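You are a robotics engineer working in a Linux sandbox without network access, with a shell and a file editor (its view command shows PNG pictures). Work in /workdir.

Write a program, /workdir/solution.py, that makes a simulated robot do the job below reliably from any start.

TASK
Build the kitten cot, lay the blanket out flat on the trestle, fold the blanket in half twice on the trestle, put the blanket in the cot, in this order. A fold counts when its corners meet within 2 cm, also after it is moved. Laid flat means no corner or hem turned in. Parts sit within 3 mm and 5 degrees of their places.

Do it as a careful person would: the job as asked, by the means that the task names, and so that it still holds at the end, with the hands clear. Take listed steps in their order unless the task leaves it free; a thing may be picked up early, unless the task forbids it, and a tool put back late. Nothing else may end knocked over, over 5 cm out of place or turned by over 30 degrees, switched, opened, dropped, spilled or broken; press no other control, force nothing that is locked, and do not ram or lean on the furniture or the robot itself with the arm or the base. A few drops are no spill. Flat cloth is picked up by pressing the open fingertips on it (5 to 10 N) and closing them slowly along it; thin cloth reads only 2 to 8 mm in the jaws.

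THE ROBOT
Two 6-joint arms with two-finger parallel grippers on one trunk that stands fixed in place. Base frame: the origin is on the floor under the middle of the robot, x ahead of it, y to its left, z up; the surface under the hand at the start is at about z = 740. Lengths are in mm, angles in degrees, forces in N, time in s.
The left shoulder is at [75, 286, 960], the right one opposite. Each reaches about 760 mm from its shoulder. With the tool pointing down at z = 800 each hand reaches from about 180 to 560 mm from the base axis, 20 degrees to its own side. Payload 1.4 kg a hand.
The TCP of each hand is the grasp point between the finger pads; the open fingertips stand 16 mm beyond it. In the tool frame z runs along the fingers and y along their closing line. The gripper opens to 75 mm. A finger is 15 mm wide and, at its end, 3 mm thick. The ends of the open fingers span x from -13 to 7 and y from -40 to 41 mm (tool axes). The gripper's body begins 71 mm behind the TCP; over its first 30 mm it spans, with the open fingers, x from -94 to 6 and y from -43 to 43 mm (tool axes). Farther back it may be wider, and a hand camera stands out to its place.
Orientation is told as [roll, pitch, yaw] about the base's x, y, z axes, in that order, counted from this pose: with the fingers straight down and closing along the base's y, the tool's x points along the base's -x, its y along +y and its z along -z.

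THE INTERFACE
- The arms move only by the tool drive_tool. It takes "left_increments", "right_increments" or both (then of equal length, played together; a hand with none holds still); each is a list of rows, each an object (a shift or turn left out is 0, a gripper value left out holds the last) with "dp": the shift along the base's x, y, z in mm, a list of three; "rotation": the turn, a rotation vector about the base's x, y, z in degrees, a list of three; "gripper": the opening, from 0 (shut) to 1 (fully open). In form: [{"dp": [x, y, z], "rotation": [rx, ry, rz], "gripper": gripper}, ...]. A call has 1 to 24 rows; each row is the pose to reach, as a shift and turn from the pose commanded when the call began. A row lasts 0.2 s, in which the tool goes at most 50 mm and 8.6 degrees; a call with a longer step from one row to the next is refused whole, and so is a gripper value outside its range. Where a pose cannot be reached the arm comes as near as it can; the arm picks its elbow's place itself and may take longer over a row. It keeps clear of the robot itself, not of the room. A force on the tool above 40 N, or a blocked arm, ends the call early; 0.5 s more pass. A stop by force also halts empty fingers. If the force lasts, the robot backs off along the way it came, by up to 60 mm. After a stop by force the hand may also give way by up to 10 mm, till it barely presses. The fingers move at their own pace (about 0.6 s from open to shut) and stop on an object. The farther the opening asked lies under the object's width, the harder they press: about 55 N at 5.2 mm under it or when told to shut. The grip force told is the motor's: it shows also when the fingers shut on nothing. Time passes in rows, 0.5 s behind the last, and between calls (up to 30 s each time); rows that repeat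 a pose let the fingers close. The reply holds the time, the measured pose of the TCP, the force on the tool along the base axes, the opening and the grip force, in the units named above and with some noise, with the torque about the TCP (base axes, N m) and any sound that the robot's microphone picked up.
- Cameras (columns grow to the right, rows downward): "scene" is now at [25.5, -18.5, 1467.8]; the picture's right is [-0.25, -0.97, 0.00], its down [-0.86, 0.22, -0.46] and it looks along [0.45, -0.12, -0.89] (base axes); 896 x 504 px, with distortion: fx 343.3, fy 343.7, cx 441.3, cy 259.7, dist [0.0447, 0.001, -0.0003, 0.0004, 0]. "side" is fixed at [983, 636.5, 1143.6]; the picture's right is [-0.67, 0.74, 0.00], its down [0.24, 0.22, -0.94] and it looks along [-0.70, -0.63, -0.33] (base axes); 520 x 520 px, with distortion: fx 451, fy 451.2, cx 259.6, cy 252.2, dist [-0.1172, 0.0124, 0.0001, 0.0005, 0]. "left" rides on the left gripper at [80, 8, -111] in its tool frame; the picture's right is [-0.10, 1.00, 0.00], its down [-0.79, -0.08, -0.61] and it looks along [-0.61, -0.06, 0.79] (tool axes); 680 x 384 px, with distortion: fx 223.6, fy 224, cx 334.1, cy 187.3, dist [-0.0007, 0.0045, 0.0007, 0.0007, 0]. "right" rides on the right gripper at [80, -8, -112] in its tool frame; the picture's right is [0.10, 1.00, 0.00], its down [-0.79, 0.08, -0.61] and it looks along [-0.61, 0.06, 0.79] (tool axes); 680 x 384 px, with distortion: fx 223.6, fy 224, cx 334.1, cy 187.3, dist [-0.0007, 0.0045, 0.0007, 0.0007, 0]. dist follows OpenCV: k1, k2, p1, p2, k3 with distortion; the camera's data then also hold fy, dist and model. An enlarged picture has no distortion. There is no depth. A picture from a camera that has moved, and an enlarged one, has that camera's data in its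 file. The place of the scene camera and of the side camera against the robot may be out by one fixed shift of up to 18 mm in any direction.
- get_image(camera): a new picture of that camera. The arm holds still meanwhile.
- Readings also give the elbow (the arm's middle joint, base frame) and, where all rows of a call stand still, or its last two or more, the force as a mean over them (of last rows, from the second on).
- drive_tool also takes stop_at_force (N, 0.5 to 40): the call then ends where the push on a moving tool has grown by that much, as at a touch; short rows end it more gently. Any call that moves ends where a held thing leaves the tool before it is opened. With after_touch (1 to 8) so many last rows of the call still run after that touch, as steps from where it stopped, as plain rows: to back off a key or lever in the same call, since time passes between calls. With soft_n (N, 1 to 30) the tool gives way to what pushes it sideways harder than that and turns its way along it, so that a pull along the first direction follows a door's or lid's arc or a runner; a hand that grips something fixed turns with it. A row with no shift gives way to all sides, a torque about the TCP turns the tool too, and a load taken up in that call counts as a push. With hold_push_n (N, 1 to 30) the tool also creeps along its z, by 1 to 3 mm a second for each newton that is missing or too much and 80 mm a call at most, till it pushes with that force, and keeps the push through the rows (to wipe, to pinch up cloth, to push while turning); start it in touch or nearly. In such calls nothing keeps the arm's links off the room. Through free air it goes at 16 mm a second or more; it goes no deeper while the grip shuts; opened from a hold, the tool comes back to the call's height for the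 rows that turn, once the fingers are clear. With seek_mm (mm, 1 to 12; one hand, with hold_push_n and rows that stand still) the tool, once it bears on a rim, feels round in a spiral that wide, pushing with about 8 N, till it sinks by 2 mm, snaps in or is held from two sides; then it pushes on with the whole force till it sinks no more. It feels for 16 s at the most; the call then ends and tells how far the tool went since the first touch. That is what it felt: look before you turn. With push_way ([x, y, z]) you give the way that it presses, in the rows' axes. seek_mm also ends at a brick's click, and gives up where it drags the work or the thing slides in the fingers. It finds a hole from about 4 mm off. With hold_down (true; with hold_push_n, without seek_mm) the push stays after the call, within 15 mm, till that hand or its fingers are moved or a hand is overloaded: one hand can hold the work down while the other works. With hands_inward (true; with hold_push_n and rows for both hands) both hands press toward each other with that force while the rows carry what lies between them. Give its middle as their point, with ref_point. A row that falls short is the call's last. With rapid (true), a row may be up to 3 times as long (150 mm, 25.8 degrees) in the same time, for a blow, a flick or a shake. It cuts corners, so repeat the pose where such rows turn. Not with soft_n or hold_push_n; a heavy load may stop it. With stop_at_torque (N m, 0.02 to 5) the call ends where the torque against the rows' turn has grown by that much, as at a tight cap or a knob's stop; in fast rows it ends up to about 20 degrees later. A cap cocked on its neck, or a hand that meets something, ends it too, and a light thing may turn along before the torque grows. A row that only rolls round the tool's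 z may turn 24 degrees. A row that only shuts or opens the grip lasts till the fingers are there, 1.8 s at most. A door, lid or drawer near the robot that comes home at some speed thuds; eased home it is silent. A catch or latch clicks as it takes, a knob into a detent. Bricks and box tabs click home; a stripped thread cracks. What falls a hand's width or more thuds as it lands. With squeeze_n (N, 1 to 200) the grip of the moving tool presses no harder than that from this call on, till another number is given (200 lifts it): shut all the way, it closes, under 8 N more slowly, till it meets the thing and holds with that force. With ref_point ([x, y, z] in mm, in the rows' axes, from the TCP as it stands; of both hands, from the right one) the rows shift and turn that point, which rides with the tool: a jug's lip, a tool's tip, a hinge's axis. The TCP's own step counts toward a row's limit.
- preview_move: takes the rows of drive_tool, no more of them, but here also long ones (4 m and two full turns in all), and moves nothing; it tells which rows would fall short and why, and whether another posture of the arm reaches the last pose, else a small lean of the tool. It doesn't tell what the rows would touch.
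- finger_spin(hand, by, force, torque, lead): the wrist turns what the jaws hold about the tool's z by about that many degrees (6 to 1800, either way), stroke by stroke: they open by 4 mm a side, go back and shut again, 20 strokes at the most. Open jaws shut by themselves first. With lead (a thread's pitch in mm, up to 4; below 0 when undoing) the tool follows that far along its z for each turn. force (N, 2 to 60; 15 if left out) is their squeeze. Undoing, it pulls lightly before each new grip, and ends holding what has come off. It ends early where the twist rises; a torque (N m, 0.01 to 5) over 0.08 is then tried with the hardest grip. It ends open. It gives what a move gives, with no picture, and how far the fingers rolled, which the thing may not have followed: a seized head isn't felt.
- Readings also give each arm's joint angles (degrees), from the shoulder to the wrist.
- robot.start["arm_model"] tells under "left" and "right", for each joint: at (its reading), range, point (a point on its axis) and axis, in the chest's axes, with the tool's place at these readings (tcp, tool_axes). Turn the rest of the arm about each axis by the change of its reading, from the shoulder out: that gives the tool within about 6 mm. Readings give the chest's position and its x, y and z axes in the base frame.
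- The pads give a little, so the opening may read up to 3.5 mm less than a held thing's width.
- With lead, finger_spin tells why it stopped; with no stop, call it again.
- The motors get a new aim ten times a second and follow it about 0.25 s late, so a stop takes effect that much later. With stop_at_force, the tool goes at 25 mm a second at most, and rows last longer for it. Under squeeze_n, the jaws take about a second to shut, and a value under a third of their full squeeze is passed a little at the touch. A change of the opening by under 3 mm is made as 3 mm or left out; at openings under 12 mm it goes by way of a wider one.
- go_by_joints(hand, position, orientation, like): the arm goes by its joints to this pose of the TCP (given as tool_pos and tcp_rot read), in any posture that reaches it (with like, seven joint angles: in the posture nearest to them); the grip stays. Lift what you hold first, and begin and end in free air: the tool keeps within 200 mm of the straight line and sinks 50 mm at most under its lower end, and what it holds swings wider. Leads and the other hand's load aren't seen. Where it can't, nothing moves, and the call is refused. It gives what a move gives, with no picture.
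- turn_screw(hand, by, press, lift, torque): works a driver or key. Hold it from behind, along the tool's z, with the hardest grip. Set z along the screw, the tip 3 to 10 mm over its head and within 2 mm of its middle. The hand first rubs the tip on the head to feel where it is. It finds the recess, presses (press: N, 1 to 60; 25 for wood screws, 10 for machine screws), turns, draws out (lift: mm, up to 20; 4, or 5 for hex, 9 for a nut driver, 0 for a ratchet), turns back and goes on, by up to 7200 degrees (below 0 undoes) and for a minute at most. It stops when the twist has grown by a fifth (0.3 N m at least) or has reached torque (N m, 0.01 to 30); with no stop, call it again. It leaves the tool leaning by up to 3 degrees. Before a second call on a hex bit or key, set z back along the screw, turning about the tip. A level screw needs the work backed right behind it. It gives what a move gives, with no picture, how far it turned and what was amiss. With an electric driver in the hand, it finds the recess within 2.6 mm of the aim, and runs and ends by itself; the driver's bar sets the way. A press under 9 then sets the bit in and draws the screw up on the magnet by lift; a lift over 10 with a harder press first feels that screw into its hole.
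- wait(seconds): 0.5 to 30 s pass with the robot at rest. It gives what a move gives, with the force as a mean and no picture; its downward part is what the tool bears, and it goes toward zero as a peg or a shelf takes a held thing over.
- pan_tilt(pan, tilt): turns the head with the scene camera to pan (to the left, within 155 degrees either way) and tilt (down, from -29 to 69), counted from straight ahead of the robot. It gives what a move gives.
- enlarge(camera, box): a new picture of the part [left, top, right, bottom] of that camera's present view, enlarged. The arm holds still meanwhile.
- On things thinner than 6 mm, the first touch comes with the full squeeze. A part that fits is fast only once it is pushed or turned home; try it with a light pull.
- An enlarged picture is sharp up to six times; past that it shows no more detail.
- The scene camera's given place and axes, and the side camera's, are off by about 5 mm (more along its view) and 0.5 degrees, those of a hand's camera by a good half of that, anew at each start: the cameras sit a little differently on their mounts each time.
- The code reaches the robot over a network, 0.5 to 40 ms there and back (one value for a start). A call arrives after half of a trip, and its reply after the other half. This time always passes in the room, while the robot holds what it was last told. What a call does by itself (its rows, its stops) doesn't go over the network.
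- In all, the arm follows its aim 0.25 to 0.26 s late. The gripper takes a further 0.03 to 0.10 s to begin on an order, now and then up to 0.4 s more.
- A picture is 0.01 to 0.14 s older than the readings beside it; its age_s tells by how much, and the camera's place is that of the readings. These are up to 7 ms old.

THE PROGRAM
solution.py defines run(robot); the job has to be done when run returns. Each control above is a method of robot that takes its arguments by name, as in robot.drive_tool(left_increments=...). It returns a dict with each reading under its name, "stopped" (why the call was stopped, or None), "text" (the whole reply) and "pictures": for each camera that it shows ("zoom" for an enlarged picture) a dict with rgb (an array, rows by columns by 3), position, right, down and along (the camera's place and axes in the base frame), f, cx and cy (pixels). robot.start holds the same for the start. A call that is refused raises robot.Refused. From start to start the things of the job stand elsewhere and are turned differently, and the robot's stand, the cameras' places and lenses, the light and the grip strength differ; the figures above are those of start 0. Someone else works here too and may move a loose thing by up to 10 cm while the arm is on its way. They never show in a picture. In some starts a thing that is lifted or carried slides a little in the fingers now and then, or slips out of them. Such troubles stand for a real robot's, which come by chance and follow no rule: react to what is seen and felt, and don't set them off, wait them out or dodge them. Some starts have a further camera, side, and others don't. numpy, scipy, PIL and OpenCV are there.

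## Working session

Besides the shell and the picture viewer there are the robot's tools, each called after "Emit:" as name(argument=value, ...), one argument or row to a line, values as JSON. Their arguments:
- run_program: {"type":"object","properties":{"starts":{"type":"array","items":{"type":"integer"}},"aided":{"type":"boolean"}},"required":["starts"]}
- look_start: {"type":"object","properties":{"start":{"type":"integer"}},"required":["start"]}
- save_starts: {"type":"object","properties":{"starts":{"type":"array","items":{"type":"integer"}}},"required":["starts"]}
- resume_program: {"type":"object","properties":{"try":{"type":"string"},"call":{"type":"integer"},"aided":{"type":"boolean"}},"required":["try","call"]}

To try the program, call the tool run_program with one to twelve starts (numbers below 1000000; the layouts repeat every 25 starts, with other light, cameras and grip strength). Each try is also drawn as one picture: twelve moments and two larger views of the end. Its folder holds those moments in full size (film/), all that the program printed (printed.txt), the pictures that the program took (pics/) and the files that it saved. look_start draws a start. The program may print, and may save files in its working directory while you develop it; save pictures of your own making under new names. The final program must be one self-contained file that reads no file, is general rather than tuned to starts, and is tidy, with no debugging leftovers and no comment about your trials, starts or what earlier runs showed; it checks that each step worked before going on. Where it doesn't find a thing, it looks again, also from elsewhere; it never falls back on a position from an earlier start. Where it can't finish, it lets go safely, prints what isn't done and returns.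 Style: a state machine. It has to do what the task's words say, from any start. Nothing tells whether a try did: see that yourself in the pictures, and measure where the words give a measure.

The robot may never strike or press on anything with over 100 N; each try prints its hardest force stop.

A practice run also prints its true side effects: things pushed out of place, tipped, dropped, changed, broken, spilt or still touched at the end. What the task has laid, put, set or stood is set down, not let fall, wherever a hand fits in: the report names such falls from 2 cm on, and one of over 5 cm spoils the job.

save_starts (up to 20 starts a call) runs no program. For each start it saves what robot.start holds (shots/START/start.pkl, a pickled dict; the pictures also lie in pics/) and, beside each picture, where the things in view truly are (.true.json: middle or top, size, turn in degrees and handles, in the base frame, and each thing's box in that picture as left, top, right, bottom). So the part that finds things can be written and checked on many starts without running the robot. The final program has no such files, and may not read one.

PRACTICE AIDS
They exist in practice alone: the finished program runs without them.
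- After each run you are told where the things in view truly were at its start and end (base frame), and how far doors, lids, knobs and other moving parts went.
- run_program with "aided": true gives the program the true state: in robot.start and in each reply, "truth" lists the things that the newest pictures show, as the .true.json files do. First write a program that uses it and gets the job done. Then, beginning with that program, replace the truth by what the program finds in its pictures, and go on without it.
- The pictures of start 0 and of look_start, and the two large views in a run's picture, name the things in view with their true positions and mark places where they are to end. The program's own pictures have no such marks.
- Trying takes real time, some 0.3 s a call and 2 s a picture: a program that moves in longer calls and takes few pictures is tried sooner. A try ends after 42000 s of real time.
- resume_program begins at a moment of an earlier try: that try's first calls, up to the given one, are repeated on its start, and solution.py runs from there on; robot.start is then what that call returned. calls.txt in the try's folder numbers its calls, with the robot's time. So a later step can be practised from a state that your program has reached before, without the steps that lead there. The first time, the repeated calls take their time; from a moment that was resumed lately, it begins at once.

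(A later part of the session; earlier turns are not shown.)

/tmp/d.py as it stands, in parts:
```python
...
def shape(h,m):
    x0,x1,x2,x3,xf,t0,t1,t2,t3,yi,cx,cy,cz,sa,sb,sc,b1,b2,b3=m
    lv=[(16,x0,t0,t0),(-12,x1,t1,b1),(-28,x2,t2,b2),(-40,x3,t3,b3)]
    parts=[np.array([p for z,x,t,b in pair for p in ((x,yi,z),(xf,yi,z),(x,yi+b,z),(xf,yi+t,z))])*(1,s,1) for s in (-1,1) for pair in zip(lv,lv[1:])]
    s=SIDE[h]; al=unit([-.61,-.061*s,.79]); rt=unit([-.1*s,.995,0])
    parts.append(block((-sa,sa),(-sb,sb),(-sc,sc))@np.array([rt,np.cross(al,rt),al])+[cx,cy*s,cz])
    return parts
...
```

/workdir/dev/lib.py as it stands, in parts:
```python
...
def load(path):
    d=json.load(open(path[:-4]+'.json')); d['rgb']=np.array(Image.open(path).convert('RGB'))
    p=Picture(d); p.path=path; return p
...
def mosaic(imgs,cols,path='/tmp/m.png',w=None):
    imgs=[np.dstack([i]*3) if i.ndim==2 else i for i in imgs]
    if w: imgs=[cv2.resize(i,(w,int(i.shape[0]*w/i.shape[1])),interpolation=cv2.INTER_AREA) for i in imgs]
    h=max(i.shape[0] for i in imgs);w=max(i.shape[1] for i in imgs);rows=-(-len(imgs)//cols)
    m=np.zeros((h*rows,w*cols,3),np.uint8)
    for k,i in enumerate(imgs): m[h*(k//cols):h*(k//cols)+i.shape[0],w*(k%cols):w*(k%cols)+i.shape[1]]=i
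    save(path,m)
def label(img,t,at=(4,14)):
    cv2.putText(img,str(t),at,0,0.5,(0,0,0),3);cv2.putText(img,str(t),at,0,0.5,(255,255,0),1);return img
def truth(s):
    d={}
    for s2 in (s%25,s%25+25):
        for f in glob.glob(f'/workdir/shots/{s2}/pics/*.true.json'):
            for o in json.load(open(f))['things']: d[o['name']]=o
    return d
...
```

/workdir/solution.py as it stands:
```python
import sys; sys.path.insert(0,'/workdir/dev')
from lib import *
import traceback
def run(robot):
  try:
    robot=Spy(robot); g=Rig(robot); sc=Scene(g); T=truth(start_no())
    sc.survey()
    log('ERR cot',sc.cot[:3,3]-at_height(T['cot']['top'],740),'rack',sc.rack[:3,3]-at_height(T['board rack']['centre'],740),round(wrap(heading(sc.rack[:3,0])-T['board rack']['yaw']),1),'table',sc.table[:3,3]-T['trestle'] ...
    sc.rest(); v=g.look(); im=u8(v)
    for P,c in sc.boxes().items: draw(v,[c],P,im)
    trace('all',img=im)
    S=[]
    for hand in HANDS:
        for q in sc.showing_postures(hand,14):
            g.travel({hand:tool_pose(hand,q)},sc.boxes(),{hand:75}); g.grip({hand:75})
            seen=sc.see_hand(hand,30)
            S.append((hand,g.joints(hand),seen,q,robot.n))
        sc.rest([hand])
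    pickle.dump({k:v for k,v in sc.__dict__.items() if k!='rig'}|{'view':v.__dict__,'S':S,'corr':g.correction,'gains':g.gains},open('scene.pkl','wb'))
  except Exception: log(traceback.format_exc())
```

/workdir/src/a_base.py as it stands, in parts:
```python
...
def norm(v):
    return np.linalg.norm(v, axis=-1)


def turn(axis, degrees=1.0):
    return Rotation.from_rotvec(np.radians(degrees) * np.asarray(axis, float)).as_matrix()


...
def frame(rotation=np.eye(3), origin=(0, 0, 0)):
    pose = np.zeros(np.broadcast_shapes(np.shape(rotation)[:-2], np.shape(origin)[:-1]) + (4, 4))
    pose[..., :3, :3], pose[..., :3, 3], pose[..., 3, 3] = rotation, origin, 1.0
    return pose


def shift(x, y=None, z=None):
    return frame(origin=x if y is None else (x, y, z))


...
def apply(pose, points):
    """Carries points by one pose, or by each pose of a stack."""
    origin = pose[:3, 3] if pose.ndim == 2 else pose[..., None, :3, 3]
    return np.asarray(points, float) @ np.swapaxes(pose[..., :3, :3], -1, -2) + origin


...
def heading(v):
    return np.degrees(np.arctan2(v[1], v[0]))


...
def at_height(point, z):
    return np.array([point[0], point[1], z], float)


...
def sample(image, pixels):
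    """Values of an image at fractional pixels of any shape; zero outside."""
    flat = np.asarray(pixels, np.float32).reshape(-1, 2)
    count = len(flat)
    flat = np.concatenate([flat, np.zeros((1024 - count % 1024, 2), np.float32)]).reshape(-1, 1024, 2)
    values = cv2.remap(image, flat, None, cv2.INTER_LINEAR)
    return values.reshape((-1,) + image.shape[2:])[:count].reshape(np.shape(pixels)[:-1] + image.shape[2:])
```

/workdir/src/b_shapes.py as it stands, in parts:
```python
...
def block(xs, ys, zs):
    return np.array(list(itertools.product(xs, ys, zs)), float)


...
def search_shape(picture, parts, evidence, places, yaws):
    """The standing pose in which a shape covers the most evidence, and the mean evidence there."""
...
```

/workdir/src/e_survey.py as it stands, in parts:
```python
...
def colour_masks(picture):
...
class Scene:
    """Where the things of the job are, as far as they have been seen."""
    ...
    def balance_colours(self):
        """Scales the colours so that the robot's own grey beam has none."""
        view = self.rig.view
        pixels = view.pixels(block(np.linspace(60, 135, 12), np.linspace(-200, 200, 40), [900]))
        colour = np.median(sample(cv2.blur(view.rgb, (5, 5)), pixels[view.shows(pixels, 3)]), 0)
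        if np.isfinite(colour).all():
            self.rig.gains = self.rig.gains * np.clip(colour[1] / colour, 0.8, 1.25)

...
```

View /tmp/m.png

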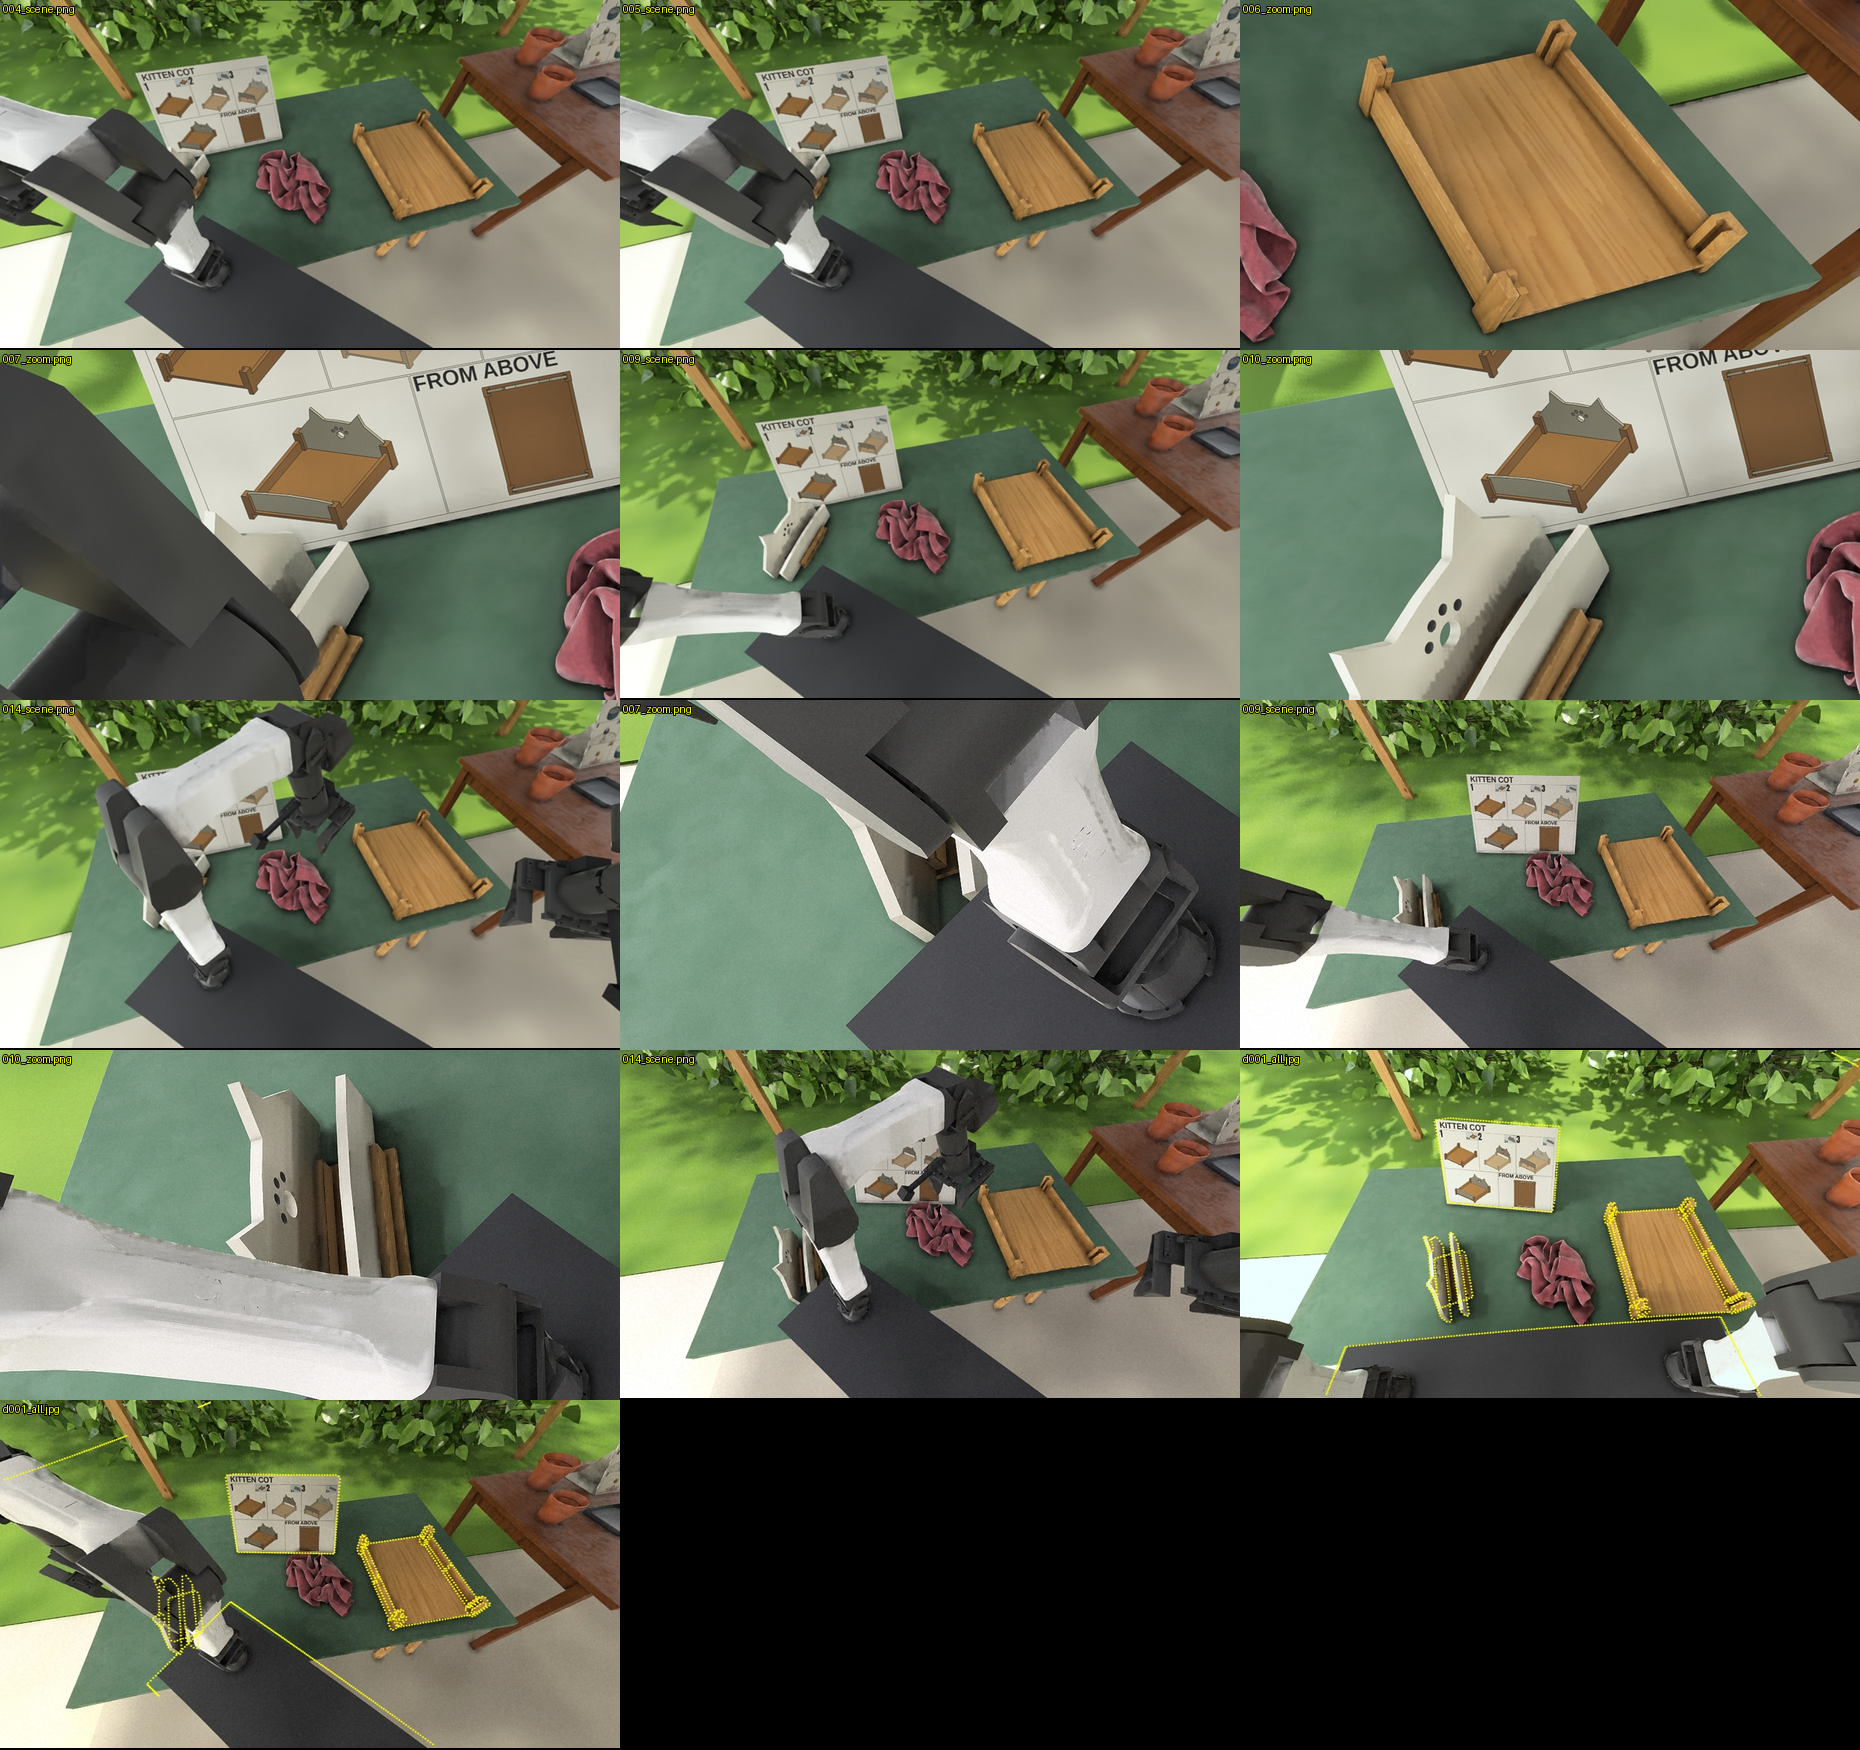

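```bash
cd /workdir && ls -l --time-style=full-iso runs/009_start*/calls.txt runs/009_start0/solution.py | awk '{print $7,$9}'; cat > dev/layouts.py <<'E'
import sys; sys.path.insert(0,'/workdir/dev')
from lib import *
def layout(s):
    T=truth(s); F=lambda o,k,dy=0: frame(turn(EZ,T[o]['yaw']+dy),at_height(T[o][k],740))
    L={'table':F('trestle','top',90),'cot':F('cot','top'),'rack':F('board rack','centre')}
    if 'cot leaflet' in T: L['leaflet']=F('cot leaflet','centre')@shift(0,-88,0)
    else:
        best=(None,-1)
        for s2 in (s,s+25):
            for f in glob.glob(f'/workdir/shots/{s2}/pics/*scene.png'):
                p=load(f); g=type('G',(),{})(); g.view=p; g.gains=np.ones(3); sc=Scene(g); sc.balance_colours(); p.rgb*=g.gains.astype(np.float32)
                m=colour_masks(p); ev=m['white'].astype(np.float32)-(m['green']|m['lawn']|m['cloth'])
                r=search_shape(p,LEAFLET,ev,apply(L['table'],block(np.arange(0,180,20),np.arange(-200,400,20),[0])),heading(L['table'][:3,0])-90+np.arange(-24,25,8))
                if r[1]>best[1]: best=r
        L['leaflet']=best[0]; L['guess']=best[1]
    return L
if __name__=='__main__':
    LL={s:layout(s) for s in range(25)}; pickle.dump(LL,open('/workdir/dev/layouts.pkl','wb'))
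    ims=[]
    for s,L in LL.items():
        k=4; px=lambda p:np.stack([(850-p[...,1])/k,(950-p[...,0])/k],-1)
        im=np.full((250,420,3),255,np.uint8); free=np.zeros(im.shape[:2],np.uint8)
        def poly(P,c,col,f):
            h=(cv2.convexHull(px(apply(P,c)).astype(np.float32))*8).astype(np.int32); cv2.fillConvexPoly(im,h,col,8,3); cv2.fillConvexPoly(free,h,f,8,3)
        poly(L['table'],block((-370,370),(-690,690),[0]),(150,200,170),1); poly(np.eye(4),block((-100,196),(-513,513),[0]),(170,170,170),0);poly(np.eye(4),BEAM,(60,60,60),0)
        poly(L['cot'],np.concatenate(COT),(220,160,80),0); poly(L['rack'],RACK,(160,100,40),0); poly(L['leaflet'],block((-210,210),(0,190),[0]),(90,90,220),0)
        for h in HANDS: cv2.circle(im,tuple(px(ARM_BASE[h]).astype(int)),530//k,(0,0,0),1)
        dist=cv2.distanceTransform(free,cv2.DIST_L2,5)*k-cv2.distanceTransform(1-free,cv2.DIST_L2,5)*k
        rim=np.concatenate([block((-180,180),np.linspace(-220,220,23),[0]),block(np.linspace(-180,180,19),(-220,0,220),[0])])
        C=block(np.arange(300,520,5),np.arange(-300,500,5),[0]); best=(-1e9,)
        for a in range(-90,90,3):
            m=sample(dist,px(C[:,None]+rim@turn(EZ,a).T)).min(1); sc=np.minimum(m,25)-0.02*norm(C-(380,0,0))-0.03*abs(a); i=sc.argmax()
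            if sc[i]>best[0]: best=(sc[i],m[i],C[i],a)
        cv2.polylines(im,[px(best[2]+np.array([(-180,-220,0),(180,-220,0),(180,220,0),(-180,220,0)])@turn(EZ,best[3]).T).astype(np.int32)],True,(220,0,0),1)
        ims.append(label(im,f"{s} m={best[1]:.0f} {best[2][:2]} {best[3]} {L.get('guess',1):.1f}"))
    mosaic(ims,5,w=380)
E
python dev/layouts.py
```

```text
00:00:00.000000000 runs/009_start0/calls.txt
08:42:07.273224376 runs/009_start0/solution.py
00:00:00.000000000 runs/009_start10/calls.txt
00:00:00.000000000 runs/009_start19/calls.txt
00:00:00.000000000 runs/009_start23/calls.txt
00:00:00.000000000 runs/009_start3/calls.txt
00:00:00.000000000 runs/009_start31/calls.txt
00:00:00.000000000 runs/009_start43/calls.txt
00:00:00.000000000 runs/009_start8/calls.txt
```

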